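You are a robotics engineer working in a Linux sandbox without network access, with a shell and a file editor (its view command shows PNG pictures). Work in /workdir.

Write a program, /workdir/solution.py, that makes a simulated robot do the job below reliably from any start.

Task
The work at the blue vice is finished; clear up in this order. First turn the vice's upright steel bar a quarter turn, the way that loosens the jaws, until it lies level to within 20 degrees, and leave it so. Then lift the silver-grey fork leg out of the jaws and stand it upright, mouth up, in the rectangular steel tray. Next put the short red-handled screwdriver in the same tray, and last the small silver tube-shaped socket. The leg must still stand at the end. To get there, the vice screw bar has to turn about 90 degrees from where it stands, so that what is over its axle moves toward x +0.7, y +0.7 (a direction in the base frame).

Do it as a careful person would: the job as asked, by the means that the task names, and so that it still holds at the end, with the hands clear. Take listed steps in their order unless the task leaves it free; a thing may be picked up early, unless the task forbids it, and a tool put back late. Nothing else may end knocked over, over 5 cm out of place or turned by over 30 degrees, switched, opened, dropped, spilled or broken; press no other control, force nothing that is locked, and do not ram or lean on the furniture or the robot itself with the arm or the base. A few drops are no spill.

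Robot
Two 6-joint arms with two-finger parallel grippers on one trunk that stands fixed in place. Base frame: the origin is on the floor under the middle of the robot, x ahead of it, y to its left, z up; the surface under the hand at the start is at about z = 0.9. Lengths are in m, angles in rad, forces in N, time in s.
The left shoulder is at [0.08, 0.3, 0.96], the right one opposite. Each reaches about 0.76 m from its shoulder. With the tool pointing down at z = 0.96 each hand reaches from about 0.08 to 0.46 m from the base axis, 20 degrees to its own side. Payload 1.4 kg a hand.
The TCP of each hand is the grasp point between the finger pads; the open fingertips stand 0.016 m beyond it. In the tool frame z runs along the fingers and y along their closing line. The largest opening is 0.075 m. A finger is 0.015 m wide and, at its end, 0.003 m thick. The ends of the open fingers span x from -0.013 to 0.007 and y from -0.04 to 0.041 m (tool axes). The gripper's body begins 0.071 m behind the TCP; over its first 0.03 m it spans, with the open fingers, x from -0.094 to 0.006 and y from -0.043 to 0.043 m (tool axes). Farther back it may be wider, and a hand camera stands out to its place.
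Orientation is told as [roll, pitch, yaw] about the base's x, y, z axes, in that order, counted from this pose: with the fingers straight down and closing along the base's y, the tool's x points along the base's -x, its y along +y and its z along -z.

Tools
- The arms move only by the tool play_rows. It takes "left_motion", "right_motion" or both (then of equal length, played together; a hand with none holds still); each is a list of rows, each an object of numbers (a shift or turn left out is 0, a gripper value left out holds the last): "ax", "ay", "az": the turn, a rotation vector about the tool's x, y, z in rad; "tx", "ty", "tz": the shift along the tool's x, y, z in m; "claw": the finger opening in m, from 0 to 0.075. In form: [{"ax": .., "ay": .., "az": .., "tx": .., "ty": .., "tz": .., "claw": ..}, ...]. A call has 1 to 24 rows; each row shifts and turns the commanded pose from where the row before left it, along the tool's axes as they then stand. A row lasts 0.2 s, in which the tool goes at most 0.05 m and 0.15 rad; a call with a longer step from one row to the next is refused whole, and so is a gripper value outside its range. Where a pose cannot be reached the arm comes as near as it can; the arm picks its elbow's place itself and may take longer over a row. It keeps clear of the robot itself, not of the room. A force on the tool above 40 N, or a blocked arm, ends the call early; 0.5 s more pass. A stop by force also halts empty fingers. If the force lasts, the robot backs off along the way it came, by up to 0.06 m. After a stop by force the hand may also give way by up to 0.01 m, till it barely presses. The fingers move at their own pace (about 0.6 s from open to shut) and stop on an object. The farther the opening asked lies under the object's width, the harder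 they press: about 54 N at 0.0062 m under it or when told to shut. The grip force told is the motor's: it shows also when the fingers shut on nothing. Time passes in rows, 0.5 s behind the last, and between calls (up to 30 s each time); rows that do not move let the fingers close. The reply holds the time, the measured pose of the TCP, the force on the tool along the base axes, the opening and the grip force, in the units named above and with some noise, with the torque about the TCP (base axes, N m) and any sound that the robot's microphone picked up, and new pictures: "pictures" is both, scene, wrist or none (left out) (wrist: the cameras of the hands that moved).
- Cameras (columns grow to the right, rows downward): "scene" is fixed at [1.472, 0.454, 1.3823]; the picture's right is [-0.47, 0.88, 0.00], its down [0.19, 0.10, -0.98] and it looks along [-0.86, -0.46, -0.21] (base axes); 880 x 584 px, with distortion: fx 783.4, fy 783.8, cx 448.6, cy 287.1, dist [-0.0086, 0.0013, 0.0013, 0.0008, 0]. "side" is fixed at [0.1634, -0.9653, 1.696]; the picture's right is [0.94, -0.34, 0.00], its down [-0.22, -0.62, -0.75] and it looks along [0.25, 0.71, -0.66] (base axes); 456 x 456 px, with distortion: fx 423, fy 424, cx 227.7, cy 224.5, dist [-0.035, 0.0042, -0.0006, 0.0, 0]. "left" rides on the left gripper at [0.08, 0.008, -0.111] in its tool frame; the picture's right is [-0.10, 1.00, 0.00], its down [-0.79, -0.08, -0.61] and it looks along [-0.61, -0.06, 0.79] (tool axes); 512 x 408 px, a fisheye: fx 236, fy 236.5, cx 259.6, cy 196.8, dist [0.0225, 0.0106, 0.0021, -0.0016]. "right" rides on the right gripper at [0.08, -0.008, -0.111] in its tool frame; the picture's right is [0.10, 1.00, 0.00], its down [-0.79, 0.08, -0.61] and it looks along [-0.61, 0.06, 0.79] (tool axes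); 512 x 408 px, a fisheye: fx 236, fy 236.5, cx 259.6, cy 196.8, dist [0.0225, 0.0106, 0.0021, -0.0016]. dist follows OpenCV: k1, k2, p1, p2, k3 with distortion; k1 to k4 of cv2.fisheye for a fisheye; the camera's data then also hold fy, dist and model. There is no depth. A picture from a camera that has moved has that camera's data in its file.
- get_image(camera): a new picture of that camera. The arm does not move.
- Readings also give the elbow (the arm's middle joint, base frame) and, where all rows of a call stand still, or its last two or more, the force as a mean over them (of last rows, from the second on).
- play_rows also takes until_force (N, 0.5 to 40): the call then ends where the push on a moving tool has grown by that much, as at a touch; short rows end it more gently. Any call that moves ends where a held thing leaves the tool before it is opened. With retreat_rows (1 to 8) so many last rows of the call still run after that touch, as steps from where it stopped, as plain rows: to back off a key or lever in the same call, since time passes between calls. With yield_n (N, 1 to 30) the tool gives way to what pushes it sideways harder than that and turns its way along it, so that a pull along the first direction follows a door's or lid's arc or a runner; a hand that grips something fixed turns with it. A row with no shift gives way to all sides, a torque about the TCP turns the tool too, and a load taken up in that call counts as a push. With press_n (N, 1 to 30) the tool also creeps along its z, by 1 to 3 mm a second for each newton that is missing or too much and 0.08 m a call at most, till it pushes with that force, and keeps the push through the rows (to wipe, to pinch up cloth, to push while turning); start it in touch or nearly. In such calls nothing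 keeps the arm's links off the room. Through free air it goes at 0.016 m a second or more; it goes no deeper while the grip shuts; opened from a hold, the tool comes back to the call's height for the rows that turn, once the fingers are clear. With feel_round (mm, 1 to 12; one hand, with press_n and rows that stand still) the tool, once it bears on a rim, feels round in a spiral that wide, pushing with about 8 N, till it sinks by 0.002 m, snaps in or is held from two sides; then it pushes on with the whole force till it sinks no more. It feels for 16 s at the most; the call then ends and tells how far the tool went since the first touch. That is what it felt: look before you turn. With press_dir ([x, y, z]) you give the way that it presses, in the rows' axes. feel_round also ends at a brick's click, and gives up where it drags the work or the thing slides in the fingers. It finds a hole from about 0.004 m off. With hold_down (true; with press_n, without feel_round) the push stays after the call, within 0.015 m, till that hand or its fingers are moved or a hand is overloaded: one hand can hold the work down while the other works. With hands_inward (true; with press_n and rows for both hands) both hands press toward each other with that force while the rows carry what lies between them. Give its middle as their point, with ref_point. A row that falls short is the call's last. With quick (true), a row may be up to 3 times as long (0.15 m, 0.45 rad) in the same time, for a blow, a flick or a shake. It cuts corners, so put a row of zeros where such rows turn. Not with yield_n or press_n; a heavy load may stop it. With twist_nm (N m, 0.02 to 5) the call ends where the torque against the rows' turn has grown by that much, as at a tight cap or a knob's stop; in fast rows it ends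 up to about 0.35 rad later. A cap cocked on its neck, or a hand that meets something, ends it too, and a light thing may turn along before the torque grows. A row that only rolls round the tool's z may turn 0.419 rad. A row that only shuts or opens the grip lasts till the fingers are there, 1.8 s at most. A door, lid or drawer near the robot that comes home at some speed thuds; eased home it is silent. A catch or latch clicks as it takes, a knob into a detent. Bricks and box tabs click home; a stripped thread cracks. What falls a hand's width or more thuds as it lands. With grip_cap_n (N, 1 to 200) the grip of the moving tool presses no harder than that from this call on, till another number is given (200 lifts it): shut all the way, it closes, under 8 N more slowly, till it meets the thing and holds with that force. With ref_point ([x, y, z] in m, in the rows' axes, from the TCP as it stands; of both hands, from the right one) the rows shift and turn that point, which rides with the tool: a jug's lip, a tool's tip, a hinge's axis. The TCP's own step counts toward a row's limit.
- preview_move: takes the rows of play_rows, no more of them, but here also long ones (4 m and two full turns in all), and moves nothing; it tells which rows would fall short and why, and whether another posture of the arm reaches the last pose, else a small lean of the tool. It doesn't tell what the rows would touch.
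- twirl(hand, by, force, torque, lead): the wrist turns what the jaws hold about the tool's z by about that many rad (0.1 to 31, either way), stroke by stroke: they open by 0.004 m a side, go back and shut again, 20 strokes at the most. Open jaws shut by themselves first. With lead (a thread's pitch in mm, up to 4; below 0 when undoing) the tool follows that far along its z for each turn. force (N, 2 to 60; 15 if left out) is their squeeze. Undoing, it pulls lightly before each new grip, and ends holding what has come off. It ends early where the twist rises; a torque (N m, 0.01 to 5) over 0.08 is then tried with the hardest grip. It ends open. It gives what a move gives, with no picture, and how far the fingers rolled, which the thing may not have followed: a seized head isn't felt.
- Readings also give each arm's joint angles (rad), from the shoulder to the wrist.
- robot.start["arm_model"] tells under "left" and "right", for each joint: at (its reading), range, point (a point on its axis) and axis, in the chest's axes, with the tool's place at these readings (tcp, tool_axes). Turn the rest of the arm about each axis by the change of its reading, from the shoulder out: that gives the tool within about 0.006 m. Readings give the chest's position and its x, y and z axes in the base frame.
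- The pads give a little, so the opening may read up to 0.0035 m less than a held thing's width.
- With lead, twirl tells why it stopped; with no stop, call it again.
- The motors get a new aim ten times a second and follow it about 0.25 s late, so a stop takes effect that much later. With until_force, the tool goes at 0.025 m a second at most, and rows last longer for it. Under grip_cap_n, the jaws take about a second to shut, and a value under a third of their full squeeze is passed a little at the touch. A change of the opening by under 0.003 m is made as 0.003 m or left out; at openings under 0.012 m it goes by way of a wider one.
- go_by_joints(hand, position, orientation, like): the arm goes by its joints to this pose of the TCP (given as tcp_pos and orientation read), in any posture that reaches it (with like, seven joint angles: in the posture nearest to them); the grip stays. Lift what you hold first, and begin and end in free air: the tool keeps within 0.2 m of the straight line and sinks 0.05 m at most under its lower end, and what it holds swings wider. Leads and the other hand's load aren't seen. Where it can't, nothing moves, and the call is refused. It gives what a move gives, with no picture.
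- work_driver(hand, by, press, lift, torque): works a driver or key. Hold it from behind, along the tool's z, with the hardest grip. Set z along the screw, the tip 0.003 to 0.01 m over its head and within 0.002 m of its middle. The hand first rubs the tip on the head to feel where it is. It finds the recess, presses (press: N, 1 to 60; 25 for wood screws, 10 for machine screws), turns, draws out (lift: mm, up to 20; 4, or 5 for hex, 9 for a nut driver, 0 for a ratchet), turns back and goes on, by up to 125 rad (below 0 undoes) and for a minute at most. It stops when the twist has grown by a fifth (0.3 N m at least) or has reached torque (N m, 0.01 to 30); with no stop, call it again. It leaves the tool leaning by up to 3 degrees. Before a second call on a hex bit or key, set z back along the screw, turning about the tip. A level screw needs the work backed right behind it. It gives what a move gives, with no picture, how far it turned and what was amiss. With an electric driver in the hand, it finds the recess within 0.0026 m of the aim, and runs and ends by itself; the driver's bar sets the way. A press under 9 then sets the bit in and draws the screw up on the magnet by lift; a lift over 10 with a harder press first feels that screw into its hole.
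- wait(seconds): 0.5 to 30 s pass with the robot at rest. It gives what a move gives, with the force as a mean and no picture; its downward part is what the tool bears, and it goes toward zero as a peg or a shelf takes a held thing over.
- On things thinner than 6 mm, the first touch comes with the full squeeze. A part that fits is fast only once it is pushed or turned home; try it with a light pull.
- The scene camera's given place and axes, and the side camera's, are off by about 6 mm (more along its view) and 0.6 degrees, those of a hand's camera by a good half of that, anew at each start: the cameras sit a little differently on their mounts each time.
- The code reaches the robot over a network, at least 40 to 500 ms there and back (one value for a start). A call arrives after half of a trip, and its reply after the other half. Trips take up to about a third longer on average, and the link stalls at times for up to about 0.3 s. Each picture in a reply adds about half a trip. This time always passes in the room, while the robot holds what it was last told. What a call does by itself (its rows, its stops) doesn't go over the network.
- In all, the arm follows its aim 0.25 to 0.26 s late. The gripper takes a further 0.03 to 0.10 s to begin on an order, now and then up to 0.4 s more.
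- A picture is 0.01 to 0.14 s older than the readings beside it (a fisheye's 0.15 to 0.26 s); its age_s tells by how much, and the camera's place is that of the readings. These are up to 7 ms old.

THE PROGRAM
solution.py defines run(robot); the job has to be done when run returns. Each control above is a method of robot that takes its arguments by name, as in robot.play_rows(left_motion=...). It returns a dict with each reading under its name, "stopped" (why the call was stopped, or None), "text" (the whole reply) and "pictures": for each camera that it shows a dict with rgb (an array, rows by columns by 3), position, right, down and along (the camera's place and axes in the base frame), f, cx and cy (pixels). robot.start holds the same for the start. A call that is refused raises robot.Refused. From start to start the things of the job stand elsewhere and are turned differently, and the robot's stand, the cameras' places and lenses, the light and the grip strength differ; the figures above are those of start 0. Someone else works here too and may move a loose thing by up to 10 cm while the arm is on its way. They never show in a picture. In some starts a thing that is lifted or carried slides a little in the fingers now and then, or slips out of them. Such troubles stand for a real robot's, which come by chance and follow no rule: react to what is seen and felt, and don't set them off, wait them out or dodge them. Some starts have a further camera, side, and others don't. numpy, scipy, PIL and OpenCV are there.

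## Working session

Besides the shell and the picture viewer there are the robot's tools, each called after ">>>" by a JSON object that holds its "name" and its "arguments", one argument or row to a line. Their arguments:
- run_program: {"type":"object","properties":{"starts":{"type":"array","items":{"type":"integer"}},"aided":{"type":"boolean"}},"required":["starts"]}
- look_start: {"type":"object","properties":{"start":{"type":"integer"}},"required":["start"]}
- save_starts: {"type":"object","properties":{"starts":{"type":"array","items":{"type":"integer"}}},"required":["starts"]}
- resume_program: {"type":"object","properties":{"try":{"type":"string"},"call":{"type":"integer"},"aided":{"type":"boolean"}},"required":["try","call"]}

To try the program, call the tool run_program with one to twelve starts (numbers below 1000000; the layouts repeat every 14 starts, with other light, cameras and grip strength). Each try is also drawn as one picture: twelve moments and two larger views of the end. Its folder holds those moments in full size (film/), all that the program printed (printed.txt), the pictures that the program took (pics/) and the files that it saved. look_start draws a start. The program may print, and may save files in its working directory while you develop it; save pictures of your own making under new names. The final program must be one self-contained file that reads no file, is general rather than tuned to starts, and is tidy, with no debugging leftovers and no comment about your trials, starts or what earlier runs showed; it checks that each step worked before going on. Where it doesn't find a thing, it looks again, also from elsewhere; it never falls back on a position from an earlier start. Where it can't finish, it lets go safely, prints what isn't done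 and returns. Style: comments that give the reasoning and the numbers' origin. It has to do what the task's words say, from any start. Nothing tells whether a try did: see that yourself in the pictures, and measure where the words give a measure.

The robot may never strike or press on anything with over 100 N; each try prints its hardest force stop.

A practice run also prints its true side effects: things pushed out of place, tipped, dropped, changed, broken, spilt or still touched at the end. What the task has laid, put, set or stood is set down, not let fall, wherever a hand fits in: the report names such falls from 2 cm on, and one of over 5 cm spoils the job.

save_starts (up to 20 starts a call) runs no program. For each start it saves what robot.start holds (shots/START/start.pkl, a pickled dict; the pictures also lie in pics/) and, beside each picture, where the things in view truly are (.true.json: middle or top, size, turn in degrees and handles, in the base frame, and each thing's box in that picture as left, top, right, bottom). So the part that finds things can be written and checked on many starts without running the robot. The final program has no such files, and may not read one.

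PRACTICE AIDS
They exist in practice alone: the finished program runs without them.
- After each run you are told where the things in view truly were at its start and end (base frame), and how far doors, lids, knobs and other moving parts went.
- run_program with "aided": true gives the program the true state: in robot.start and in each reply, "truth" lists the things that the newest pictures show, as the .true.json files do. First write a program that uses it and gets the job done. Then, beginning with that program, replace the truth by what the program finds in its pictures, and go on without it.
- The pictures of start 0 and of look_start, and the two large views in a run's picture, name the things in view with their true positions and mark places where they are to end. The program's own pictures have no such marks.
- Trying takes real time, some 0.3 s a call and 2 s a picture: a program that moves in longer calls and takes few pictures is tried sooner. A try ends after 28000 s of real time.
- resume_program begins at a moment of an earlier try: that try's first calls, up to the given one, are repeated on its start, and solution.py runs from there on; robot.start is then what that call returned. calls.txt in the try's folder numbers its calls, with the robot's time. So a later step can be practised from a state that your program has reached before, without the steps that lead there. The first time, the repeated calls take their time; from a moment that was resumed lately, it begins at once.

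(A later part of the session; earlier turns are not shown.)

```bash
cd /workdir && cat src/e_motion.py src/f_job.py src/g_bar.py
```

```text
# --------------------------------------------------------------------------------------- motion

OPEN = 0.075
STRAIGHT_ELBOW = 0.24  # the elbow's reading with the arm stretched out
FAST, SLOW, CREEP = 0.035, 0.012, 0.004  # m per row of 0.2 s; a row turns 3.5 rad per m of that
STIFFNESS = np.array([80, 80, 80, 10, 10, 10])  # N m per rad, from the joints' sag under a weight


class Arm:
    """One arm: its readings, the pose that it was last told, and moves in true coordinates."""

    def __init__(self, robot, side, belief):
        self.robot, self.side, self.belief = robot, side, belief
        self.chain = Chain(robot.start, side)
        self.foot = self.chain.points[0]
        self.sense = np.sign(self.chain.axes[0, 2])  # the arms' first joints turn opposite ways
        belief.add_arm(self)
        self.q = np.array(robot.start[side + "_joint angles"])[JOINTS]
        self.read(robot.start)
        self.aim = self.reading

    def read(self, reply):
        q = np.array(reply[self.side + "_joint angles"])[JOINTS]
        # The posture's error is a new one after about a radian of the joints' travel.
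        self.belief.fade(self.side, np.exp(-norm(q - self.q)), Belief.POSTURE_ERROR)
        self.q = q
        axes = Rotation.from_euler("xyz", reply[self.side + "_orientation"]).as_matrix() @ TOOL_DOWN
        self.reading = Pose(reply[self.side + "_tcp_pos"], axes)
        self.opening = reply[self.side + "_grip_width"]
        self.force = np.array(reply[self.side + "_force"])

    @property
    def pose(self):
        return self.true_pose(self.q)

    def true_pose(self, q):
        errors = self.belief[self.side + " arm"]
        return self.chain.forward(q + errors[:6])[0].shifted(errors[6:]).nudged(self.belief[self.side])

    def balls(self, q, opening=None):
        errors = self.belief[self.side + " arm"]
        centres, radii = self.chain.balls(q + errors[:6], self.opening if opening is None else opening)
        return centres + errors[6:] + self.belief[self.side][:3], radii

    def joints_for(self, pose, near=None, bend=0.1):
        """Readings at which the tool truly has this pose with the elbow bent so much, or None."""
        errors = self.belief[self.side + " arm"]
        if near is None:  # a middling posture, facing the target
            near = np.array([self.sense * bearing(pose.p - self.foot), 0.3, 1.4, 0.3, np.pi / 2, 0.0])
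        q = self.chain.solve(pose.nudged(-self.belief[self.side]).shifted(-errors[6:]), near, errors[:6])
        return q if q is not None and q[2] > STRAIGHT_ELBOW + bend else None

    def line(self, poses, start=None):
        """Joint path along straight lines through these poses, or None if it leaves the reach."""
        path = [self.q if start is None else start]
        here = self.true_pose(path[0])
        for pose in poses:
            twist = here.twist_to(pose)
            steps = int(max(norm(twist[:3]) / 0.02, norm(twist[3:]) / 0.1)) + 1
            for step in range(1, steps + 1):
                path.append(self.joints_for(here.nudged(twist * step / steps), path[-1]))
                if path[-1] is None:
                    return None
            here = pose
        return path

    def spare_reach(self, points, axes):
        """How much longer the arm is than it has to be for the tool to have these poses.

        By the arm's model the last two axes cross at (-44, 0, -166) mm in the tool's frame, 75 mm
        from the forearm's end, and the two long links span 512 mm with the elbow just bent.
        """
        wrist = points + axes @ [-0.044, 0, -0.166] - self.foot - self.belief[self.side + " arm"][6:]
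        out = unit(wrist * [1, 1, 0])
        link = unit(out * (out @ axes[:, 2])[..., None] + axes[2, 2] * UP)
        return 0.512 - norm(wrist - 0.075 * link - 0.02 * out - 0.041 * UP)

    def aim_for(self, q, load=0.0):
        """The aim at which the soft joints stand at q while the hand bears this weight."""
        return self.chain.forward(q + load * self.chain.forward(q)[2][2] / STIFFNESS)[0]

    def follow(self, path, speed, weight=0.0, **options):
        """Play a joint path, eased at both ends; a weight is taken up before it and put down after it."""
        if path is None:
            raise GiveUp(f"the {self.side} arm can't reach where it has to go")
        states = np.array([np.r_[path[0], 0]] + [np.r_[q, weight] for q in path] + [np.r_[path[-1], 0]])
        aims = [self.aim_for(state[:6], state[6]) for state in states]
        twists = np.array([a.twist_to(b) for a, b in zip(aims, aims[1:])])
        marks = np.r_[0, np.cumsum(np.maximum(norm(twists[:, :3]), norm(twists[:, 3:]) / 3.5) + 1e-9)]
        count = int(marks[-1] / speed) + 3
        steps = np.minimum(np.minimum(np.arange(count) + 1, count - np.arange(count)), 3)
        along = np.cumsum(steps) / steps.sum()
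        states = np.transpose([np.interp(along * marks[-1], marks, column) for column in states.T])
        # The last aim lies a little off the path's beginning; that gap is closed on the way.
        gap = aims[0].twist_to(self.aim)
        return self.play([self.aim_for(state[:6], state[6]).nudged(gap * (1 - share))
                          for state, share in zip(states, along)], **options)

    def move(self, *poses, speed=SLOW, **options):
        return self.follow(self.line(poses), speed, **options)

    def play(self, aims, claw=None, **options):
        """Send these aims as rows; False if the robot stopped or fell short on the way."""
        for first in range(0, len(aims), 24):
            rows = []
            for aim in aims[first:first + 24]:
                step = (self.aim.twist_to(aim).reshape(2, 3) @ self.aim.R).ravel()
                rows.append(dict(zip(("tx", "ty", "tz", "ax", "ay", "az"), map(float, step))))
                if claw is not None:
                    rows[-1]["claw"] = float(claw)
                self.aim = aim
            self.reply = self.robot.play_rows(**{self.side + "_motion": rows}, **options)
            self.read(self.reply)
            if self.reply["stopped"] or any("out of reach" in key for key in self.reply):
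                self.aim = self.reading  # the robot now aims at where it is
                return False
        return True

    def rest(self, **options):
        """Stand still till the readings do too, so that a picture belongs to them."""
        for _ in range(4):
            before = self.reading
            self.play([self.aim], **options)
            if norm(before.twist_to(self.reading) * [1, 1, 1, 0.2, 0.2, 0.2]) < 0.002:
                break
        return self.reply

    def settle(self, pose, within=0.004):
        """Friction leaves the tool short of its aim: aim past by most of what is missing, a few times."""
        for _ in range(3):
            miss = self.pose.twist_to(pose)
            if norm(miss[:3]) < within and norm(miss[3:]) < 1.5 * DEG:
                break
            miss *= min(0.7, 0.015 / norm(miss[:3]), 0.08 / norm(miss[3:]))
            self.play([self.aim.nudged(miss / 2), self.aim.nudged(miss), self.aim.nudged(miss)])

    def grip(self, opening, **options):
        self.play([self.aim], claw=opening, **options)


# ------------------------------------------------------------------- looking and keeping clear

LOOSE = ("tray", "screwdriver", "socket")


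def level_way(heading):
    return np.array([np.cos(heading), np.sin(heading), 0])


def tightness(margin):
    """The cost of a margin; 8 mm, twice the hand's usual miss, make it e times smaller."""
    return np.exp(-margin / 0.008)


def floor_grid(margin):
    """Points of the tray's floor in its frame, some 15 mm apart and this far from its edge."""
    xs, ys = (np.linspace(-half, half, int(2 * half / 0.015) + 2) for half in TRAY_FLOOR - margin)
    return box(xs, ys, [FLOOR_HEIGHT])


class Bench:
    """The two arms, the cameras and what is known of the things on the bench."""

    def __init__(self, robot):
        self.belief = Belief()
        self.arms = [Arm(robot, side, self.belief) for side in ("left", "right")]
        self.sight = Sight(robot, self.belief)
        self.pictures, self.fits = [], {}

    def where(self, name):
        return self.belief.pose(name)

    def other(self, arm):
        return self.arms[arm is self.arms[0]]

    def look(self, *cameras):
        """Take pictures (with every camera, if none is named) and refine all that is known."""
        self.pictures = [self.sight.take(camera) for camera in cameras or self.sight.fixed + ["left", "right"]]
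        self.fits = {name: [] for name in SHAPES}
        for name in LOOSE:
            if name in self.belief.frames:  # it may have been nudged since the last look
                self.belief.loosen(name, spread((0.001, 0.001, 0), (0, 0, 0.5 * DEG)))
        for picture in self.pictures:
            arm = self.belief.arms.get(picture.camera)
            if arm and arm.opening > OPEN - 0.001:
                self.sight.calibrate(picture)
            for name in SHAPES:
                if name in self.belief.frames:
                    self.fits[name].append(self.sight.track(picture, name))

    def shows(self, name):
        """Whether the last look shows a thing, where it was believed to be or anywhere else."""
        return seen(self.fits[name]) or self.sight.discover(self.pictures, name)

    def find(self, name, free):
        """Make sure of a thing's place: by the last look, else from elsewhere with the free arms."""
        for heading, out in itertools.product((-0.2, 0.4, -0.8), (0.19, 0.3)):
            if self.shows(name):
                return
            for arm in free:
                pose = self.drawn_back(arm, heading, out)
                if out < 0.2 or "vice" in self.belief.frames and self.clearance(arm, [arm.joints_for(pose)]) > 0.04:
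                    self.travel(arm, pose)
            self.look()
        if not self.shows(name):
            raise GiveUp(f"the {name} can't be found")

    def gaps(self, centres, radii, ignore=()):
        """How far each of these balls is from the bench and from all known things."""
        gaps = [np.full(centres.shape[:-1], 1.0)]
        if "vice" in self.belief.frames and "bench" not in ignore:  # its front edge runs under the jaws
            local = self.where("vice").inner(centres)
            gaps.append(np.hypot(np.maximum(-local[..., 0], 0), np.maximum(local[..., 2], 0)))
        for name in set(SHAPES) & set(self.belief.frames) - set(ignore):
            local = self.where(name).inner(centres)
            if name == "tray":  # its wall, 22 mm from foot to rim
                gaps.append(np.hypot(np.maximum(np.abs(beyond_rim(local) + 0.011) - 0.011, 0),
                                     np.maximum(local[..., 2] - RIM_HEIGHT, 0)))
            else:  # a touch may topple the leg, so it counts as 15 mm thicker
                gaps.append(SHAPES[name].distance(local) - 0.015 * (name == "leg"))
        return np.min(gaps, axis=0) - radii

    def clearance(self, arm, path):
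        """The least gap between the arm, with its hand open, and anything known along a joint path."""
        centres, radii = (np.array(part) for part in zip(*(arm.balls(q, OPEN) for q in path)))
        return self.gaps(centres, radii).min()

    def drawn_back(self, arm, heading, out=0.19):
        """A pose close to the arm's own foot, well above the bench and short of the vice."""
        return Pose(arm.foot * [1, 1, 0] + out * level_way(heading) + (BENCH + 0.2) * UP, tool_axes(heading, 35 * DEG))

    def travel(self, arm, pose):
        """Go to a pose by the joints, hand open: straight if that is clear, else by way of the arm's foot."""
        goal = arm.joints_for(pose)
        if goal is None:
            raise GiveUp(f"the {arm.side} arm can't reach where it has to go")
        out, back = (arm.joints_for(self.drawn_back(arm, arm.sense * q[0])) for q in (arm.q, goal))
        routes = []
        for stops in ([], [out], [back], [out, back]):
            stops = [arm.q] + stops + [goal]
            path = np.concatenate([np.linspace(a, b, int(np.abs(b - a).max() / 0.04) + 2)
                                   for a, b in zip(stops, stops[1:])])
            routes.append((min(self.clearance(arm, path), 0.03) - 0.002 * len(stops), path))
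        if not arm.follow(max(routes, key=lambda route: route[0])[1], FAST, claw=OPEN):
            raise GiveUp(f"the {arm.side} arm was stopped on its way")

    def watch(self, arm, name):
        """Draw the arm back with its camera toward a thing."""
        self.travel(arm, self.drawn_back(arm, np.clip(bearing(self.where(name).p - arm.foot), -0.9, 0.9)))

    def survey(self):
        """Bring both hands up to where they see the bench, and find everything."""
        for arm in self.arms:
            if arm.pose.p[2] < BENCH + 0.05:  # it starts low in front of the bench: back first, then up
                back = self.drawn_back(arm, bearing(arm.pose.p - arm.foot))
                arm.move(Pose([*back.p[:2], arm.pose.p[2] + 0.02], arm.pose.R), speed=FAST)
            self.travel(arm, self.drawn_back(arm, 0.0))
        self.look()
        for name in ("vice",) + LOOSE:
            self.find(name, self.arms)
        for picture in self.pictures:
            for name in ("leg", "bar"):
                self.sight.track(picture, name)


# -------------------------------------------------------------------------------------- the bar

LEVEL = 90 * DEG


def bar_angle(bench):
    """How far the bar has gone from upright, its top toward the vice's left (-30 to 150 degrees)."""
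    way = bench.where("bar").R[:, 2] @ bench.where("vice").R
    return wrap(np.arctan2(way[1], way[2]) - 60 * DEG, np.pi) + 60 * DEG


def pusher(bench, arm, side, angle, gap=0.0):
    """The shut fingers behind the bar's upper end, which leans so far to that side (1: left)."""
    vice = bench.where("vice")
    along = np.array([0, side * np.sin(angle), np.cos(angle)])
    ahead = np.array([0, side * np.cos(angle), -np.sin(angle)])
    # From the TCP to the bar's middle: first the fingers' flank pushes, at last their underside.
    touch = 0.012 - 0.005 * np.sin(angle) ** 2
    # The jaw's body is 18 mm behind the bar, so the tips reach well over it only once beside that.
    depth = np.interp(angle, (55 * DEG, LEVEL), (-0.001, 0.007))
    point = vice.outer(AXLE + [depth, 0, 0] + 0.068 * along - (touch + gap) * ahead)
    return Pose(point, tool_axes(bearing(vice.outer(AXLE) - arm.foot), 50 * DEG))


def loosen_vice(bench):
    """Push the bar's top to the left: anticlockwise, seen from the front, undoes the screw."""
    arm = min(bench.arms, key=lambda arm: abs(bench.where("vice").inner(arm.foot)[1]))
    lag = 9 * DEG  # the soft arm trails by 11 mm under the bar's 4 N
    for _ in range(4):
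        # Should it ever be past level, the other end is the upper one and goes to the right.
        side = 1 if bar_angle(bench) < LEVEL else -1
        angle = LEVEL - abs(bar_angle(bench) - LEVEL)
        bench.travel(arm, pusher(bench, arm, side, angle, 0.018).backed(0.05))
        bench.look(arm.side)
        arm.grip(0)
        arm.move(pusher(bench, arm, side, angle, 0.018))
        arm.settle(pusher(bench, arm, side, angle, 0.018), within=0.0025)
        arm.move(*[pusher(bench, arm, side, a) for a in np.linspace(angle, LEVEL + lag, 12)], speed=CREEP)
        arm.rest()
        off = arm.pose.shifted(0.02 * UP)
        arm.move(off, off.backed(0.08))
        bench.watch(arm, "vice")
        bench.look()
        bench.find("bar", bench.arms)
        if abs(bar_angle(bench) - LEVEL) < 10 * DEG:  # half of what the task allows
            return
    raise GiveUp("the bar doesn't come level")
```

```bash
cd /workdir && cat src/h_leg.py src/i_small.py src/j_run.py
```

```text
# -------------------------------------------------------------------------------------- the leg

LEG_WIDTH, LEG_WEIGHT = 0.039, 6.2
LEG_MARGIN = 0.03  # its foot passes so high over jaws and rim; the arm's bending is known to 15 mm


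def leg_grip(arm, point, back=0.0):
    """The hand pointing away from its arm's foot, so far short of this point.

    It points 12 degrees upward, more in line with the arm than level, which adds 18 mm of reach.
    """
    heading = bearing(point - arm.foot)
    return Pose(point - back * level_way(heading), tool_axes(heading, 102 * DEG))


def leg_reach(arm, point):
    grip = leg_grip(arm, point)
    return arm.spare_reach(grip.p, grip.R)


def leg_spot(bench, arm):
    """Where on the tray's floor this arm best stands the leg, and the reach it has to spare there.

    The small things will go where the tray is nearest to their arm, so the leg keeps far from there.
    """
    foot = min((arm.foot for arm in bench.arms), key=lambda foot: norm(foot - bench.where("screwdriver").p))
    spots = bench.where("tray").outer(floor_grid(0.038))
    taken = spots[np.argmin(norm(spots - foot))]
    spare = np.array([leg_reach(arm, spot + (GRIP_HEIGHT + RIM_HEIGHT + LEG_MARGIN) * UP) for spot in spots])
    best = np.argmax(norm(spots - taken) - 0.15 * tightness(spare))
    return spots[best], spare[best]


def leg_foot(bench):
    return bench.where("leg").outer(-GRIP_HEIGHT * UP)


def upright(bench, arm, foot):
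    """The hand's pose that holds the leg plumb with its foot at this point."""
    grip = leg_grip(arm, foot + GRIP_HEIGHT * UP)
    held = arm.pose.inverse() @ bench.where("leg")
    lean = np.cross((grip @ held).R[:, 2], UP)
    return Pose(grip.p, turn(lean) @ grip.R @ held.R) @ held.inverse()


def grip_leg(bench, arm):
    """Take the leg just under its flare: there it hangs plumb and can't slide down."""
    def grip(back, high=0.007):  # coming in so high keeps the left finger 20 mm over the lug
        return leg_grip(arm, bench.where("leg").p + high * UP, back)

    for _ in range(3):
        bench.travel(arm, grip(0.09))
        bench.look(arm.side)
        arm.move(grip(0.04))
        arm.settle(grip(0.04))
        bench.look(arm.side)
        arm.move(grip(0.005), grip(-0.003, 0.0), speed=CREEP)  # friction stops it some 3 mm short
        bench.belief.loosen("leg", spread(0.002, 0.5 * DEG))
        bench.look(arm.side)
        if seen(bench.fits["leg"]) and norm(arm.pose.inner(bench.where("leg").p)) < 0.01:
            arm.grip(0)
            if abs(arm.opening - LEG_WIDTH) < 0.005:
                held = arm.pose.inverse() @ bench.where("leg")
                bench.belief.place("leg", Pose(held.p * [1, 0, 1], held.R), spread(0.002, DEG), arm.side)
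                return
            arm.grip(OPEN)
        arm.move(grip(0.005), grip(0.09))
    raise GiveUp("the leg can't be gripped")


def carry_leg(bench, arm):
    """Lift the leg and set it on its spot, in one slow call.

    The leg's weight bends the arm by 8 cm.  At the end of a call the robot may take so much for a
    blocked arm and let it sink, so no call ends with the leg in the air.
    """
    vice, foot, spot = bench.where("vice"), leg_foot(bench), leg_spot(bench, arm)[0]
    if vice.inner(foot)[1] > -0.07:  # it is in the jaws, which end 71 mm to the right
        way = [arm.pose.shifted((BENCH + JAW_TOP + LEG_MARGIN - foot[2]) * UP),
               upright(bench, arm, vice.outer([0.03, -0.115, JAW_TOP + LEG_MARGIN]))]
    else:
        way = [arm.pose.shifted((BENCH + RIM_HEIGHT + LEG_MARGIN - foot[2]) * UP)]
    way += [upright(bench, arm, spot + high * UP) for high in (RIM_HEIGHT + LEG_MARGIN, -0.005)]
    arm.move(*way, speed=0.04, weight=LEG_WEIGHT, until_force=40)  # until_force slows it to 25 mm/s
    if abs(arm.opening - LEG_WIDTH) > 0.008:
        raise GiveUp("the leg has slipped from the fingers")


def held_leg_stands(bench, arm):
    """Look whether the held leg's foot is on the tray's floor, and set the leg plumb over it."""
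    for _ in range(4):
        # Between the pads it may have slid (tool x) and, above all, swung (about tool y).
        bench.belief.loosen("leg", spread((0.003, 0.001, 0.002), (DEG, 2.5 * DEG, DEG)))
        bench.look()
        if seen(bench.fits["leg"]):
            bench.find("tray", [bench.other(arm)])
            foot = bench.where("tray").inner(leg_foot(bench))
            # Its corners reach 26 mm from its axis; the wall would hold it 12 mm and more too high.
            if (np.abs(foot[:2]) > TRAY_FLOOR - 0.026).any() or foot[2] > FLOOR_HEIGHT + 0.012:
                return False
            if bench.where("leg").lean < 2 * DEG:  # it would tip over at 7 degrees
                return True
            arm.settle(upright(bench, arm, leg_foot(bench)))
    return False


def let_go_of_leg(bench, arm):
    standing = bench.sight.resting(leg_foot(bench), bench.where("leg").yaw, GRIP_HEIGHT)
    bench.belief.place("leg", standing, on_bench(0.003, 4 * DEG))
    arm.grip(OPEN)
    point = arm.pose.p + 0.015 * UP  # up first, for the lug's sake
    arm.move(leg_grip(arm, point, 0.005), leg_grip(arm, point, 0.09), speed=CREEP)


def leg_stands(bench):
    """Whether the last look shows the leg upright in the tray."""
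    return seen(bench.fits["leg"]) and bench.sight.in_tray(leg_foot(bench))


def stand_leg(bench):
    def spare(arm):
        top = bench.where("leg").p + (JAW_TOP - SLIDE_TOP + LEG_MARGIN) * UP
        return min(leg_reach(arm, top), leg_spot(bench, arm)[1])

    bench.find("tray", bench.arms)
    arm = max(bench.arms, key=spare)
    if spare(arm) < 0:
        raise GiveUp("neither arm reaches both the leg and the tray")
    bench.watch(bench.other(arm), "tray")
    grip_leg(bench, arm)
    try:
        bench.look()
        bench.find("tray", [bench.other(arm)])
        for _ in range(3):
            carry_leg(bench, arm)
            if held_leg_stands(bench, arm):
                break
    finally:  # between the calls the leg always rests on its foot
        let_go_of_leg(bench, arm)
    bench.watch(arm, "tray")
    bench.look()
    if not leg_stands(bench):
        raise GiveUp("the leg doesn't stand in the tray")


# ----------------------------------------------------------------------------- the small things

TILTS = np.arange(25, 51, 5) * DEG  # tilt gives reach; beyond 50 degrees the camera meets the bench
HEADINGS = np.arange(-90, 91, 7.5) * DEG  # counted from the way out from the arm's foot
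WRIST_STRAIN = 0.1  # per square rad of that; it keeps the wrist straight where nothing else decides
LIFT = RIM_HEIGHT + 0.02  # they travel low, so that a slip does no harm; the hand sags by 10 mm
RELEASE = 0.042  # the opening that lets them go
# Balls that cover each of them: place along its x, and radius.
BODIES = {"screwdriver": [(-0.017, 0.012), (0, 0.012), (0.02, 0.011), (0.045, 0.003), (0.062, 0.003), (0.08, 0.003)],
          "socket": [(0, 0.014)]}
Way = collections.namedtuple("Way", "strain grip middle heading opening")


def low_grip(middle, name, heading, tilt):
    """The hand's pose round a small thing's middle, with the fingertips 2 mm over what it rests on."""
    # The tips' lowest corner is at (7, 16) mm in the tool's (x, z); it stands some 4 mm ahead of the TCP.
    height = 0.002 + 0.007 * np.sin(tilt) + 0.016 * np.cos(tilt) - REST_HEIGHT[name]
    return Pose(middle + height * UP - 0.004 * level_way(heading), tool_axes(heading, tilt))


def lifted(grip):
    """The pose in which a small thing is carried; drawn back a little, since reach ends with height."""
    return grip.shifted(LIFT * UP - 0.022 * unit(grip.R[:, 2] * [1, 1, 0]))


def holds(arm):
    """Whether the shut fingers have a small thing between them; both are 18 to 32 mm thick."""
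    return 0.012 < arm.opening < 0.036


def moved(before, now):
    """Whether a thing lies so differently that the plan for it has to be made anew."""
    return norm(now.p - before.p) > 0.012 or abs(wrap(now.yaw - before.yaw, np.pi)) > 12 * DEG


def strains(bench, arm, name, grips, opening):
    """How awkward a grip is at each of several places: it grows fast as reach or room run out."""
    spare = np.minimum(arm.spare_reach(grips.p, grips.R), arm.spare_reach(lifted(grips).p, grips.R))
    strain, hand = np.where(spare > 0, tightness(spare), np.inf), hand_balls(opening)
    centres = grips.p[spare > 0, None] + hand[:, :3] @ grips.R.T
    strain[spare > 0] += tightness(bench.gaps(centres, hand[:, 3], (name, "bench"))).sum(1) / 2
    # The fingertips belong on the bench, but the camera (the last ball) has to stay off it.
    strain[spare > 0] += tightness(bench.gaps(centres[:, -1], hand[-1, 3], (name,)))
    return strain


def easiest(arm, ways):
    """The way of least strain whose grip the joints allow, also lifted and backed off."""
    for way in sorted(ways, key=lambda way: way.strain):
        poses = way.grip, lifted(way.grip), way.grip.backed(0.11)
        if np.isfinite(way.strain) and all(arm.joints_for(pose) is not None for pose in poses):
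            return way
    return None


def way_to_take(bench, arm, name, tilt):
    thing, ways = bench.where(name), []
    for offset in HEADINGS:
        heading = bearing(thing.p - arm.foot) + offset
        # The closing fingers turn the screwdriver into line, if it lies under 45 degrees askew.
        skew = abs(wrap(heading - thing.yaw, np.pi)) * (name == "screwdriver")
        if skew < 45 * DEG:
            # Both things are 24 mm thick, a tilted finger is 25 mm long there, and 12 mm a side are spare.
            opening = min(0.024 / np.cos(skew) + 0.025 * np.tan(skew) + 0.024, OPEN)
            strain = (strains(bench, arm, name, low_grip(thing.p[None], name, heading, tilt), opening)[0]
                      + tightness(0.06 * (48 * DEG - skew)) + WRIST_STRAIN * offset ** 2)
            ways.append(Way(strain, low_grip(thing.p, name, heading, tilt), thing.p, heading, opening))
    return easiest(arm, ways)


def way_to_put(bench, arm, name, tilt, forward):
    """forward is 1 if the thing's x points away from the hand, else -1."""
    tray, ways = bench.where("tray"), []
    spots = tray.outer(floor_grid(0.015) + REST_HEIGHT[name] * UP)
    along, radii = np.transpose(BODIES[name])
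    for offset in HEADINGS:
        heading = bearing(tray.p - arm.foot) + offset
        body = spots[:, None] + forward * along[:, None] * level_way(heading)
        # At the height of their middles the sloping wall stands 5 mm outside the floor's edge.
        room = np.minimum(bench.gaps(body, radii, (name, "bench", "tray")),
                          (TRAY_FLOOR + 0.005 - np.abs(tray.inner(body)[..., :2])).min(-1) - radii)
        strain = (strains(bench, arm, name, low_grip(spots, name, heading, tilt), RELEASE)
                  + tightness(room.min(1)) + WRIST_STRAIN * offset ** 2)
        spot = spots[strain.argmin()]
        ways.append(Way(strain.min(), low_grip(spot, name, heading, tilt), spot, heading, RELEASE))
    return easiest(arm, ways)


def plan(bench, name):
    """The arm and tilt with which a thing is most easily both taken and laid down, and how to take it."""
    plans = []
    for arm, tilt in itertools.product(bench.arms, TILTS):
        way = way_to_take(bench, arm, name, tilt)
        then = way and way_to_put(bench, arm, name, tilt, np.sign(np.cos(way.heading - bench.where(name).yaw)))
        if then:
            plans.append((way.strain + then.strain, arm, tilt, way))
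    if not plans:
        raise GiveUp(f"no arm reaches both the {name} and the tray")
    return min(plans, key=lambda entry: entry[0])[1:]


def take(bench, arm, name, tilt, way):
    """Look twice, reach in and grip; False if the thing has gone elsewhere or was missed."""
    planned = bench.where(name)

    def grip(back):
        return low_grip(bench.where(name).p, name, way.heading, tilt).backed(back)

    bench.travel(arm, grip(0.11))
    for back in (0.05, 0.02):  # at the nearer look the tips are still higher than the things
        bench.look()
        if not bench.shows(name) or moved(planned, bench.where(name)):
            arm.move(arm.pose.backed(0.06 * (back < 0.05)))
            return False
        arm.move(grip(back), claw=OPEN if back > 0.02 else way.opening)
        arm.settle(grip(back))
    arm.move(grip(-0.003), speed=CREEP)  # friction stops it some 3 mm short
    arm.settle(grip(0), within=0.005)
    arm.grip(0)
    if not holds(arm):
        let_go(arm, way.opening)
        return False
    return True


def put(bench, arm, name, tilt, forward):
    """Carry the held thing low over the bench and lay it in the tray, unless it slips on the way."""
    arm.move(lifted(arm.pose))
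    for _ in range(4):
        tray, way = bench.where("tray"), way_to_put(bench, arm, name, tilt, forward)
        if way is None:
            raise GiveUp("the tray is out of reach")
        if holds(arm):
            arm.move(lifted(way.grip))
        if not holds(arm):
            return
        bench.look()
        bench.find("tray", [bench.other(arm)])
        if not moved(tray, bench.where("tray")):
            spot = bench.where("tray").outer(tray.inner(way.middle))
            grip = low_grip(spot, name, way.heading, tilt)
            arm.move(lifted(grip), grip, speed=CREEP)
            if arm.pose.p[2] > grip.p[2] + 0.004:  # only downward: sideways it would push the tray
                arm.settle(arm.pose.shifted((grip.p[2] - arm.pose.p[2]) * UP))
            lying = bench.sight.resting(spot, way.heading + np.pi * (forward < 0), REST_HEIGHT[name])
            bench.belief.place(name, lying, on_bench(0.005, 8 * DEG))
            return
    raise GiveUp("the tray doesn't stay in one place")


def let_go(arm, opening):
    """Open just enough and draw the fingers out along themselves."""
    arm.grip(opening)
    arm.move(arm.pose.backed(0.03), speed=CREEP)
    arm.move(arm.pose.backed(0.08))
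    arm.grip(OPEN)


def stow(bench, name):
    """Put a small thing in the tray; if it is moved, missed or lost, find it and begin again."""
    for _ in range(8):
        for thing in ("tray", name):
            bench.find(thing, bench.arms)
        if bench.sight.in_tray(bench.where(name).p):
            return
        arm, tilt, way = plan(bench, name)
        bench.watch(bench.other(arm), "tray")
        if take(bench, arm, name, tilt, way):
            forward, taken = np.sign(np.cos(way.heading - bench.where(name).yaw)), arm.pose
            del bench.belief.frames[name]
            try:
                put(bench, arm, name, tilt, forward)
            except GiveUp:  # it is set down where it lay
                arm.move(lifted(taken), taken)
                raise
            finally:
                let_go(arm, RELEASE)
        bench.look()
    raise GiveUp(f"the {name} doesn't get into the tray")


# -------------------------------------------------------------------------------- the whole job

def check(bench):
    """Look once more, with the hands clear, whether all of it still holds."""
    for arm in bench.arms:
        bench.watch(arm, "tray")
    bench.look()
    for name in ("bar",) + LOOSE:
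        bench.find(name, bench.arms)
    faults = [f"the {name} isn't in the tray" for name in REST_HEIGHT if not bench.sight.in_tray(bench.where(name).p)]
    faults += ["the bar isn't level"] * int(abs(bar_angle(bench) - LEVEL) > 20 * DEG)
    faults += ["the leg doesn't stand in the tray"] * int(not leg_stands(bench))
    if faults:
        raise GiveUp(" and ".join(faults))


def run(robot):
    bench = Bench(robot)
    steps = [("find the things", bench.survey),
             ("loosen the vice", lambda: loosen_vice(bench)),
             ("stand the leg in the tray", lambda: stand_leg(bench)),
             ("put the screwdriver in the tray", lambda: stow(bench, "screwdriver")),
             ("put the socket in the tray", lambda: stow(bench, "socket")),
             ("pass the last check", lambda: check(bench))]
    for done, (_, step) in enumerate(steps):
        try:
            step()
        except (GiveUp, robot.Refused) as why:
            print(f"Stopped, as {why}. Not done: {', '.join(text for text, _ in steps[done:])}.")
            for arm in bench.arms:  # each step has let go of what it held
                with contextlib.suppress(GiveUp, robot.Refused):
                    bench.travel(arm, bench.drawn_back(arm, 0.0))
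            return
    print("Done.")
```

```bash
cd /workdir && cat dbg.py show.sh; cat t14.py; wc -l mock.py
```

```text
# ---------------------------------------------------------------- development wrapper (not in the final file)
import pickle as _pk, time as _time, traceback as _tb
np.set_printoptions(precision=1, suppress=True, linewidth=200)
_LOG = open('dbg.txt', 'w'); _REC = []; _S = dict(n=0, job=None, truth={})
_TN = {'fork leg': 'leg', 'small steel tray': 'tray', 'red screwdriver': 'screwdriver', '16 mm socket': 'socket', 'vice screw bar': 'bar'}
def _log(*a): print(*a, file=_LOG, flush=True)
def _i(v): return '(%s)' % ','.join('%.0f' % x for x in v)
def _q(r, side): return np.array(r[side + '_joint angles'])[JOINTS]
def _strip(r):
    r = dict(r); r['pictures'] = {c: dict(p, rgb=cv2.imencode('.png', p['rgb'])[1]) for c, p in (r.get('pictures') or {}).items()}; return r
class _Robot:
    def __init__(s, robot): s._r = robot; s.start = robot.start; s.Refused = robot.Refused; _REC.append(('start', {}, _strip(robot.start)))
    def __getattr__(s, name):
        def call(**kw):
            r = getattr(s._r, name)(**kw); _S['n'] += 1; _REC.append((name, kw, _strip(r)))
            if name == 'play_rows':
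                side = 'left' if 'left_motion' in kw else 'right'; rows = kw[side + '_motion']; arm = _S['job'].belief.arms[side]
                rd = Pose(r[side + '_tcp_pos'], Rotation.from_euler('xyz', r[side + '_orientation']).as_matrix() @ TOOL_DOWN); lag = rd.twist_to(arm.aim)
                import sys; f = sys._getframe(2); st = []
                while f and len(st) < 7: st.append(f.f_code.co_name); f = f.f_back
                extra = {k: v for k, v in r.items() if not k.startswith(("left_", "right_", "chest")) and "allow a turn" not in k and k not in ('text', 'time', 'pictures', 'truth', 'stopped')}
                st = [x for x in st if x not in ('follow', 'g', 'run', 'move', '<module>', '<lambda>')][:2]
                _log('%3d %s %s n%d' % (_S['n'], side[0], '<'.join(st), len(rows)), 'true', _i(arm.true_pose(np.array(r[side + '_joint angles'])[JOINTS]).p * 1000), 'lag', _i(lag[:3] * 1000), (lag[3:] / DEG).round(1),
                     'w%.1f' % (r[side + '_grip_width'] * 1000), 'el%.2f' % r[side + '_joint angles'][3], 'STOP ' + r['stopped'] if r['stopped'] else '', extra or '')
            if r.get('pictures') and r.get('truth'):
                o = []
                for t in r['truth']:
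                    if t['name'] in _TN and 'top' not in t:
                        v = (t['now'] - 2250,) if 'now' in t else (*[round(1000 * c) for c in t['centre']], t['yaw'], t['tilt'])
                        if _S['truth'].get(t['name']) != v: o.append('%s %s' % (_TN[t['name']], v)); _S['truth'][t['name']] = v
                if o: _log('      TRUTH', '; '.join(o))
            return r
        return call
def _est(job):
    o = []
    for n, off in (('vice', [0, 0, 0]), ('leg', [0, 0, .162 - GRIP_HEIGHT]), ('tray', [0, 0, .016]), ('screwdriver', [.027, 0, 0]), ('socket', [0, 0, 0])):
        if n in job.belief.frames: p = job.where(n); o.append('%s %s y%.0f t%.1f' % (n[:4], _i(p.outer(off) * 1000), p.yaw / DEG, p.lean / DEG))
    if 'bar' in job.belief.frames: o.append('bar %.0f' % (bar_angle(job) / DEG))
    return '; '.join(o)
def _draw(p, fits):
    s = 2 if p.fisheye or p.camera == 'side' else 1.2
    im = cv2.resize((255 * (np.clip(p.rgb[..., ::-1], 0, 255) / 255) ** .8).astype(np.uint8), None, fx=s, fy=s, interpolation=cv2.INTER_CUBIC)
    for f in fits:
        if f.visible >= 8 and hasattr(f, 'agreeing') and len(f.agreeing) == len(f.points):
            for a, g in zip(f.pixels(f.twist, f.points), f.agreeing):
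                cv2.circle(im, tuple((((a + .5) * s - .5) * 16).astype(int)), 16, ((0, 255, 0) if f.trusted else (0, 255, 255)) if g else (0, 0, 255), -1, cv2.LINE_AA, 4)
    return im[::-1, ::-1] if p.fisheye else im
def _wrap(cls, name, after):
    f = getattr(cls, name)
    def g(self, *a, **k):
        r = f(self, *a, **k); after(self, r, *a, **k); return r
    g.__name__ = name; setattr(cls, name, g)
def _after_look(job, r, *a, **k):
    for p in job.pictures:
        fs = [(n, f) for n, l in job.fits.items() for f in l if f.picture is p]
        _log('      look', p.camera, ' | '.join('%s%s %.2f/%d d%.1f' % (n[:4], '' if f.trusted else '*', f.share, f.visible, norm(f.twist[:3]) * 1000) for n, f in fs if f.visible >= 8))
        cv2.imwrite('v%03d_%s.jpg' % (_S['n'], p.camera), _draw(p, [f for _, f in fs]))
    _log('      EST', _est(job))
_wrap(Bench, 'look', _after_look)
_wrap(Sight, 'discover', lambda s, r, pics, name, *a: _log('      discover', name, [p.camera for p in pics], r, _est(_S['job'])))
_init = Bench.__init__
def _init2(self, robot): _S['job'] = self; _init(self, robot)
Bench.__init__ = _init2
_run = run
def run(robot):
    t0 = _time.process_time()
    try: _run(_Robot(robot))
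    except Exception: _log(_tb.format_exc()); print(_tb.format_exc()[-600:])
    _log('END cpu %.0f' % (_time.process_time() - t0), _est(_S['job'])); _pk.dump(_REC, open('rec.pkl', 'wb'))
#!/bin/bash
# show.sh RUN_GLOB FROM TO [l] : condensed log
for d in /workdir/runs/$1*; do echo "== $d"; awk -v a=${2:-0} -v b=${3:-9999} -v l=${4:-n} '{ if ($1 ~ /^[0-9]+$/) n=$1; if (n>=a && n<=b) { if ($1=="look" && l=="n") next; if ($3 ~ /^rest<take/) next; print } }' $d/dbg.txt | cut -c1-210; done
# whole job on the kinematic mock, with random displacements
exec(open('mock.py').read())
rng=np.random.default_rng(int(sys.argv[1])); amp=float(sys.argv[2])
class Fit: trusted=True; share=1; visible=100
for k in list(range(14))*int(sys.argv[3]):
    rb,job=make(k); b=job.belief; note=''
    if amp:
        n=rng.choice(['screwdriver','socket','tray'])
        for _ in range(100):
            a=rng.uniform(0,7); p=job.where(n).shifted(rng.uniform(.3,1)*amp*level_way(a)); v=job.where('vice').inner(p.p)
            p=Pose(p.p,turn([0,0,rng.uniform(-.4,.4)*(n!='socket')])@p.R)
            pts=p.outer(floor_grid(-.026) if n=='tray' else [[0,0,0],[.07*(n=='screwdriver'),0,0]])
            if job.where('vice').inner(pts)[:,0].min()>.02 and job.gaps(pts,.02,(n,'bench')).min()>0 and (n=='tray' or not job.sight.in_tray(p.p)): break
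        b.place(n,p,on_bench(.001,.01)); note='%s->%s'%(n,p.p[:2])
    job.look=lambda *c:None; job.fits={n:[Fit]*(n!='bar') for n in SHAPES}
    def disc(p,n):
        if n=='bar': b.place('bar',Pose(AXLE,turn([-LEVEL,0,0])),BAR_PLAY,'vice')
        return True
    job.sight.discover=disc
    try:
        step='ready'; job.survey(); b.place('bar',Pose(AXLE),BAR_PLAY,'vice')
        step='bar'; loosen_vice(job)
        step='leg'; rb.width=.039; stand_leg(job); rb.width=.023
        for step in('screwdriver','socket'): stow(job,step)
        check(job)
        print(k,'ok',rb.n,rb.slow) if not amp else None
    except GiveUp as e:
        import traceback; print(k,note,step,e,[f.lineno for f in traceback.extract_tb(e.__traceback__)][1:])
39 mock.py
```

```bash
cd /workdir && ls runs | tail -12; ./show.sh 013_start1 55 110 | head -90; cat mock.py
```

```text
011_start0
011_start12
012_start0
012_start12
013_start1
013_start2
013_start3
013_start4
013_start5
013_start6
013_start7
013_start8
== /workdir/runs/013_start1
 55 r take<stow n7 true (603,-184,958) lag (3,-1,-3) [ 0.  -0.3 -0. ] w75.1 el1.22  
 56 r settle<take n3 true (607,-183,958) lag (2,-2,-7) [-0.2  0.4  0.1] w75.1 el1.22  
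 57 r settle<take n3 true (607,-184,953) lag (1,-1,-5) [-0.2  0.4  0.4] w75.1 el1.23  
      TRUTH screwdriver (715, -98, 911, 9.0, 22)
      EST vice (478,270,900) y0 t0.1; leg (713,60,1066) y-18 t0.1; tray (638,40,915) y76 t0.2; scre (672,-193,913) y-13 t0.0; sock (619,-381,916) y0 t0.0; bar 83
      discover screwdriver ['scene', 'side', 'left', 'right'] True vice (479,270,900) y0 t0.1; leg (713,61,1067) y-18 t0.1; tray (638,40,916) y76 t0.2; scre (714,-100,912) y8 t0.0; sock (619,-381,916) y0 t0.0; 
 62 r take<stow n7 true (569,-180,992) lag (-3,-0,4) [-0.1 -0.4 -0.4] w75.1 el1.32  
      EST vice (479,270,900) y0 t0.1; leg (713,61,1067) y-18 t0.1; tray (638,40,916) y76 t0.2; scre (714,-99,911) y8 t0.0; sock (619,-381,916) y0 t0.0; bar 83
 67 l travel<watch n3 true (234,221,1099) lag (-1,1,0) [-0.  -0.1 -0.1] w75.1 el1.81  
 68 r travel<take n8 true (611,-150,990) lag (1,-0,-3) [ 0.1 -0.   0.5] w75.1 el1.16  
      EST vice (479,270,900) y0 t0.1; leg (713,61,1067) y-18 t0.1; tray (638,41,916) y76 t0.2; scre (714,-100,911) y8 t0.1; sock (619,-381,916) y0 t0.0; bar 83
 73 r take<stow n8 true (651,-128,952) lag (1,2,-3) [-0.2  0.2 -0.3] w75.1 el0.94  
 74 r settle<take n3 true (651,-128,953) lag (2,3,-6) [-0.2  0.2 -0.5] w75.1 el0.94  
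 75 r settle<take n3 true (652,-126,950) lag (1,3,-5) [-0.3  0.1 -0.5] w75.1 el0.93  
      EST vice (479,270,900) y0 t0.1; leg (713,61,1067) y-18 t0.1; tray (638,41,916) y76 t0.2; scre (714,-99,911) y8 t0.1; sock (619,-381,916) y0 t0.0; bar 83
 80 r take<stow n5 true (671,-115,935) lag (-0,2,-6) [-0.2  0.7  0.1] w62.1 el0.79  
 81 r settle<take n3 true (671,-114,932) lag (-1,2,-7) [0.  0.7 0.2] w62.1 el0.77  
 82 r take<stow n9 true (684,-109,925) lag (1,4,-10) [ 0.1  0.1 -0. ] w62.1 el0.55  
 83 r settle<take n3 true (686,-107,922) lag (-1,6,-13) [0.2 0.8 0.2] w61.8 el0.57  
 84 r settle<take n3 true (687,-107,917) lag (-4,7,-11) [0.1 1.3 0.3] w61.8 el0.60  
 85 r grip<take n1 true (687,-100,916) lag (-4,1,-10) [-0.4  1.8 -0. ] w21.2 el0.61  
 86 r put<stow n7 true (664,-117,939) lag (5,4,31) [ 1.5 -3.7  0.7] w21.2 el0.66  
 87 r put<stow n18 true (569,-22,941) lag (-11,59,34) [ 9.  -3.2  6.8] w21.2 el1.05  
      TRUTH leg (722, 113, 1066, -12.0, 0); screwdriver (597, -22, 930, 12.0, 32); tray (651, 85, 917, 83.0, 0)
      TRUTH screwdriver (596, -22, 930, 12.0, 32)
      EST vice (479,270,900) y0 t0.1; leg (713,61,1067) y-18 t0.1; tray (638,41,916) y76 t0.2; sock (619,-381,916) y0 t0.0; bar 83
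      discover tray ['scene', 'side', 'left', 'right'] True vice (478,270,900) y0 t0.1; leg (713,61,1067) y-18 t0.1; tray (649,83,915) y83 t0.1; sock (619,-381,916) y0 t0.0; bar 83
 92 r put<stow n10 true (578,-14,959) lag (-12,72,15) [ 9.9 -1.6  8.7] w21.2 el0.89  
      TRUTH leg (728, 143, 1070, -8.0, 6); screwdriver (607, -15, 951, 13.0, 33); tray (657, 93, 926, 86.0, 6)
      EST vice (478,270,900) y0 t0.1; leg (713,61,1067) y-18 t0.1; tray (649,83,915) y83 t0.1; sock (619,-381,916) y0 t0.0; bar 83
      discover tray ['scene', 'side', 'left', 'right'] False vice (478,270,900) y0 t0.1; leg (713,61,1067) y-18 t0.1; tray (649,83,915) y83 t0.1; sock (619,-381,916) y0 t0.0; bar 83
 97 l travel<find n4 true (246,262,1099) lag (0,0,1) [-0.1 -0.1  0.1] w75.1 el1.82  
      TRUTH tray (657, 93, 926, 87.0, 6)
      TRUTH screwdriver (608, -15, 951, 13.0, 33)
      EST vice (478,270,900) y0 t0.1; leg (713,61,1067) y-18 t0.1; tray (649,83,915) y83 t0.1; sock (619,-381,916) y0 t0.0; bar 83
      discover tray ['scene', 'side', 'left', 'right'] False vice (478,270,900) y0 t0.1; leg (713,61,1067) y-18 t0.1; tray (649,83,915) y83 t0.1; sock (619,-381,916) y0 t0.0; bar 83
102 l travel<find n6 true (350,240,1099) lag (4,-0,1) [-0.  -0.6  0. ] w75.1 el1.63  
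      TRUTH screwdriver (608, -14, 951, 13.0, 33); tray (657, 94, 926, 87.0, 6)
      TRUTH leg (728, 144, 1070, -8.0, 6)
      EST vice (478,270,900) y0 t0.1; leg (713,61,1067) y-18 t0.1; tray (649,83,915) y83 t0.1; sock (619,-381,916) y0 t0.0; bar 83
      discover tray ['scene', 'side', 'left', 'right'] False vice (478,270,900) y0 t0.1; leg (713,61,1067) y-18 t0.1; tray (649,83,915) y83 t0.1; sock (619,-381,916) y0 t0.0; bar 83
107 l travel<find n8 true (237,375,1103) lag (-2,-1,-3) [-0.2  0.3  0.1] w75.1 el1.80  
"""kinematic mock: perfect arms, belief from truth"""
import pickle, json, glob, sys, time
exec(open('/workdir/core.py').read())
np.set_printoptions(precision=3,suppress=True,linewidth=200)
def truth(k):
    th={}
    for f in glob.glob(f'/workdir/shots/{k}/pics/*.true.json'):
        d=json.load(open(f))
        for t in (d if isinstance(d,list) else d['things']):
            if 'centre' in t and 'top' not in t: th[t['name']]=t
    return th
class Fake:
    class Refused(Exception): pass
    def __init__(s,k):
        s.start=pickle.load(open(f'/workdir/shots/{k}/start.pkl','rb')); s.r=dict(s.start,stopped=None); s.n=0; s.width=0
    def play_rows(s,**kw):
        side='left' if 'left_motion' in kw else 'right'; arm=s.job.belief.arms[side]; rows=kw[side+'_motion']; s.n+=1
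        for row in rows:
            assert norm(np.array([row[k] for k in('tx','ty','tz')]))<=.05 and norm(np.array([row[k] for k in('ax','ay','az')]))<=.15,row
        if 'until_force' in kw: s.slow=len(rows)
        q=arm.q; a=arm.chain.forward(q)[0]
        for row in rows:
            a=a@Pose([row[k] for k in('tx','ty','tz')],turn([row[k] for k in('ax','ay','az')]))
            q2=arm.chain.solve(a,q,np.zeros(6),0.0)
            if q2 is None: print('   aim out of reach',side,a.p)
            else: q=q2
        q=arm.chain.solve(arm.aim,q,np.zeros(6),0.0)
        s.r[side+'_joint angles']=np.insert(q,2,0); s.r[side+'_tcp_pos']=arm.aim.p
        s.r[side+'_orientation']=Rotation.from_matrix(arm.aim.R@TOOL_DOWN).as_euler('xyz')
        if 'claw' in rows[-1]: s.r[side+'_grip_width']=max(rows[-1]['claw'],s.width)
        return dict(s.r)
def make(k):
    rb=Fake(k); job=rb.job=Bench(rb); th=truth(k); b=job.belief
    P=lambda n,z:Pose([*th[n]['centre'][:2],z],turn([0,0,th[n]['yaw']*DEG]))
    b.place('vice',P('fork leg',.9),on_bench(.001,.01)); job.sight.furnish_vice()
    b.place('tray',P('small steel tray',.9),on_bench(.001,.01))
    b.place('socket',P('16 mm socket',.916),on_bench(.001,.01))
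    b.place('screwdriver',P('red screwdriver',.912)@Pose([-.027,0,0]),on_bench(.001,.01))
    return rb,job
```

```bash
cd /workdir && grep -h "put<stow" runs/01[23]_start*/dbg.txt | awk '$4=="n7"||$4=="n6"||$4=="n5"' | cut -c1-110 | head -30; for d in runs/01[23]_start*; do echo $d $(grep -c "discover screwdriver" $d/dbg.txt) $(grep -c "discover socket" $d/dbg.txt) $(grep -c "discover tray" $d/dbg.txt) $(grep -c "grip<take" $d/dbg.txt) $(grep -c "travel<take" $d/dbg.txt); done; cat runs/013_start3/printed.txt; ls runs/013_start3 | head -20
```

```text
100 r put<stow n7 true (379,-569,956) lag (1,-2,11) [-1.3 -1.1 -0.3] w21.7 el1.72  
102 r put<stow n5 true (434,-351,966) lag (4,-0,5) [-0.4 -0.9  0.7] w21.7 el1.91  
150 r put<stow n7 true (293,-516,960) lag (-1,-1,7) [-0.8 -0.6 -0.1] w22.0 el1.97  
 90 r put<stow n7 true (661,-285,949) lag (2,1,16) [-0.2 -1.8 -0.4] w21.1 el0.72  
162 r put<stow n7 true (670,-356,951) lag (1,-0,16) [-0.2 -1.5  0. ] w21.8 el0.78  
 86 r put<stow n7 true (664,-117,939) lag (5,4,31) [ 1.5 -3.7  0.7] w21.2 el0.66  
 67 r put<stow n7 true (661,-373,961) lag (0,1,13) [-0.2 -1.3 -0.2] w23.4 el0.79  
 98 r put<stow n7 true (642,-244,960) lag (-1,-1,13) [ 0.1 -1.3 -0.1] w21.8 el1.34  
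 65 r put<stow n7 true (520,-326,959) lag (2,2,13) [-0.2 -2.  -0.4] w22.4 el1.69  
 96 r put<stow n7 true (533,-237,957) lag (3,0,14) [ 0.2 -1.7  0.1] w21.8 el1.85  
 65 r put<stow n7 true (597,-299,958) lag (2,0,15) [ 0.1 -2.  -0.2] w22.6 el1.28  
 67 r put<stow n6 true (555,18,976) lag (1,4,-2) [-0.3 -0.2  0.5] w22.6 el0.99  
 98 r put<stow n7 true (484,-312,964) lag (2,-1,10) [-0.1 -1.4 -0.1] w22.2 el1.73  
 65 r put<stow n7 true (616,-218,958) lag (1,2,15) [ 0.3 -1.9 -0.4] w22.4 el1.09  
 67 r put<stow n5 true (567,33,975) lag (-0,4,-1) [ 0.1 -0.2  0.8] w22.4 el0.83  
 97 r put<stow n7 true (512,-275,960) lag (3,0,12) [ 0.1 -1.4 -0. ] w22.0 el1.98  
 65 r put<stow n7 true (638,-230,960) lag (1,1,13) [ 0.1 -1.4 -0.5] w22.3 el0.89  
 96 r put<stow n7 true (498,-399,961) lag (3,0,10) [-0.3 -1.6  0.2] w22.1 el1.95  
 67 r put<stow n7 true (669,-270,960) lag (2,0,13) [ 0.1 -1.6 -0.1] w22.7 el0.87  
101 r put<stow n7 true (656,-422,958) lag (2,-1,15) [-0.4 -1.9  0.2] w21.8 el1.08  
runs/012_start0 1 1 1 2 2
runs/012_start12 1 2 1 2 3
runs/013_start1 2 1 9 1 2
runs/013_start2 1 1 1 0 0
runs/013_start3 1 1 1 2 2
runs/013_start4 1 1 1 2 2
runs/013_start5 1 1 1 2 2
runs/013_start6 1 1 1 2 2
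runs/013_start7 1 1 1 2 2
runs/013_start8 1 1 1 2 2
solution.py:943: RuntimeWarning: divide by zero encountered in scalar divide
  miss *= min(0.7, 0.015 / norm(miss[:3]), 0.08 / norm(miss[3:]))
Done.
calls.txt
dbg.txt
film
film.png
pics
printed.txt
rec.pkl
solution.py
v008_left.jpg
v008_right.jpg
v008_scene.jpg
v008_side.jpg
v010_left.jpg
v023_left.jpg
v023_right.jpg
v023_scene.jpg
v023_side.jpg
v026_left.jpg
v029_left.jpg
v031_left.jpg
```

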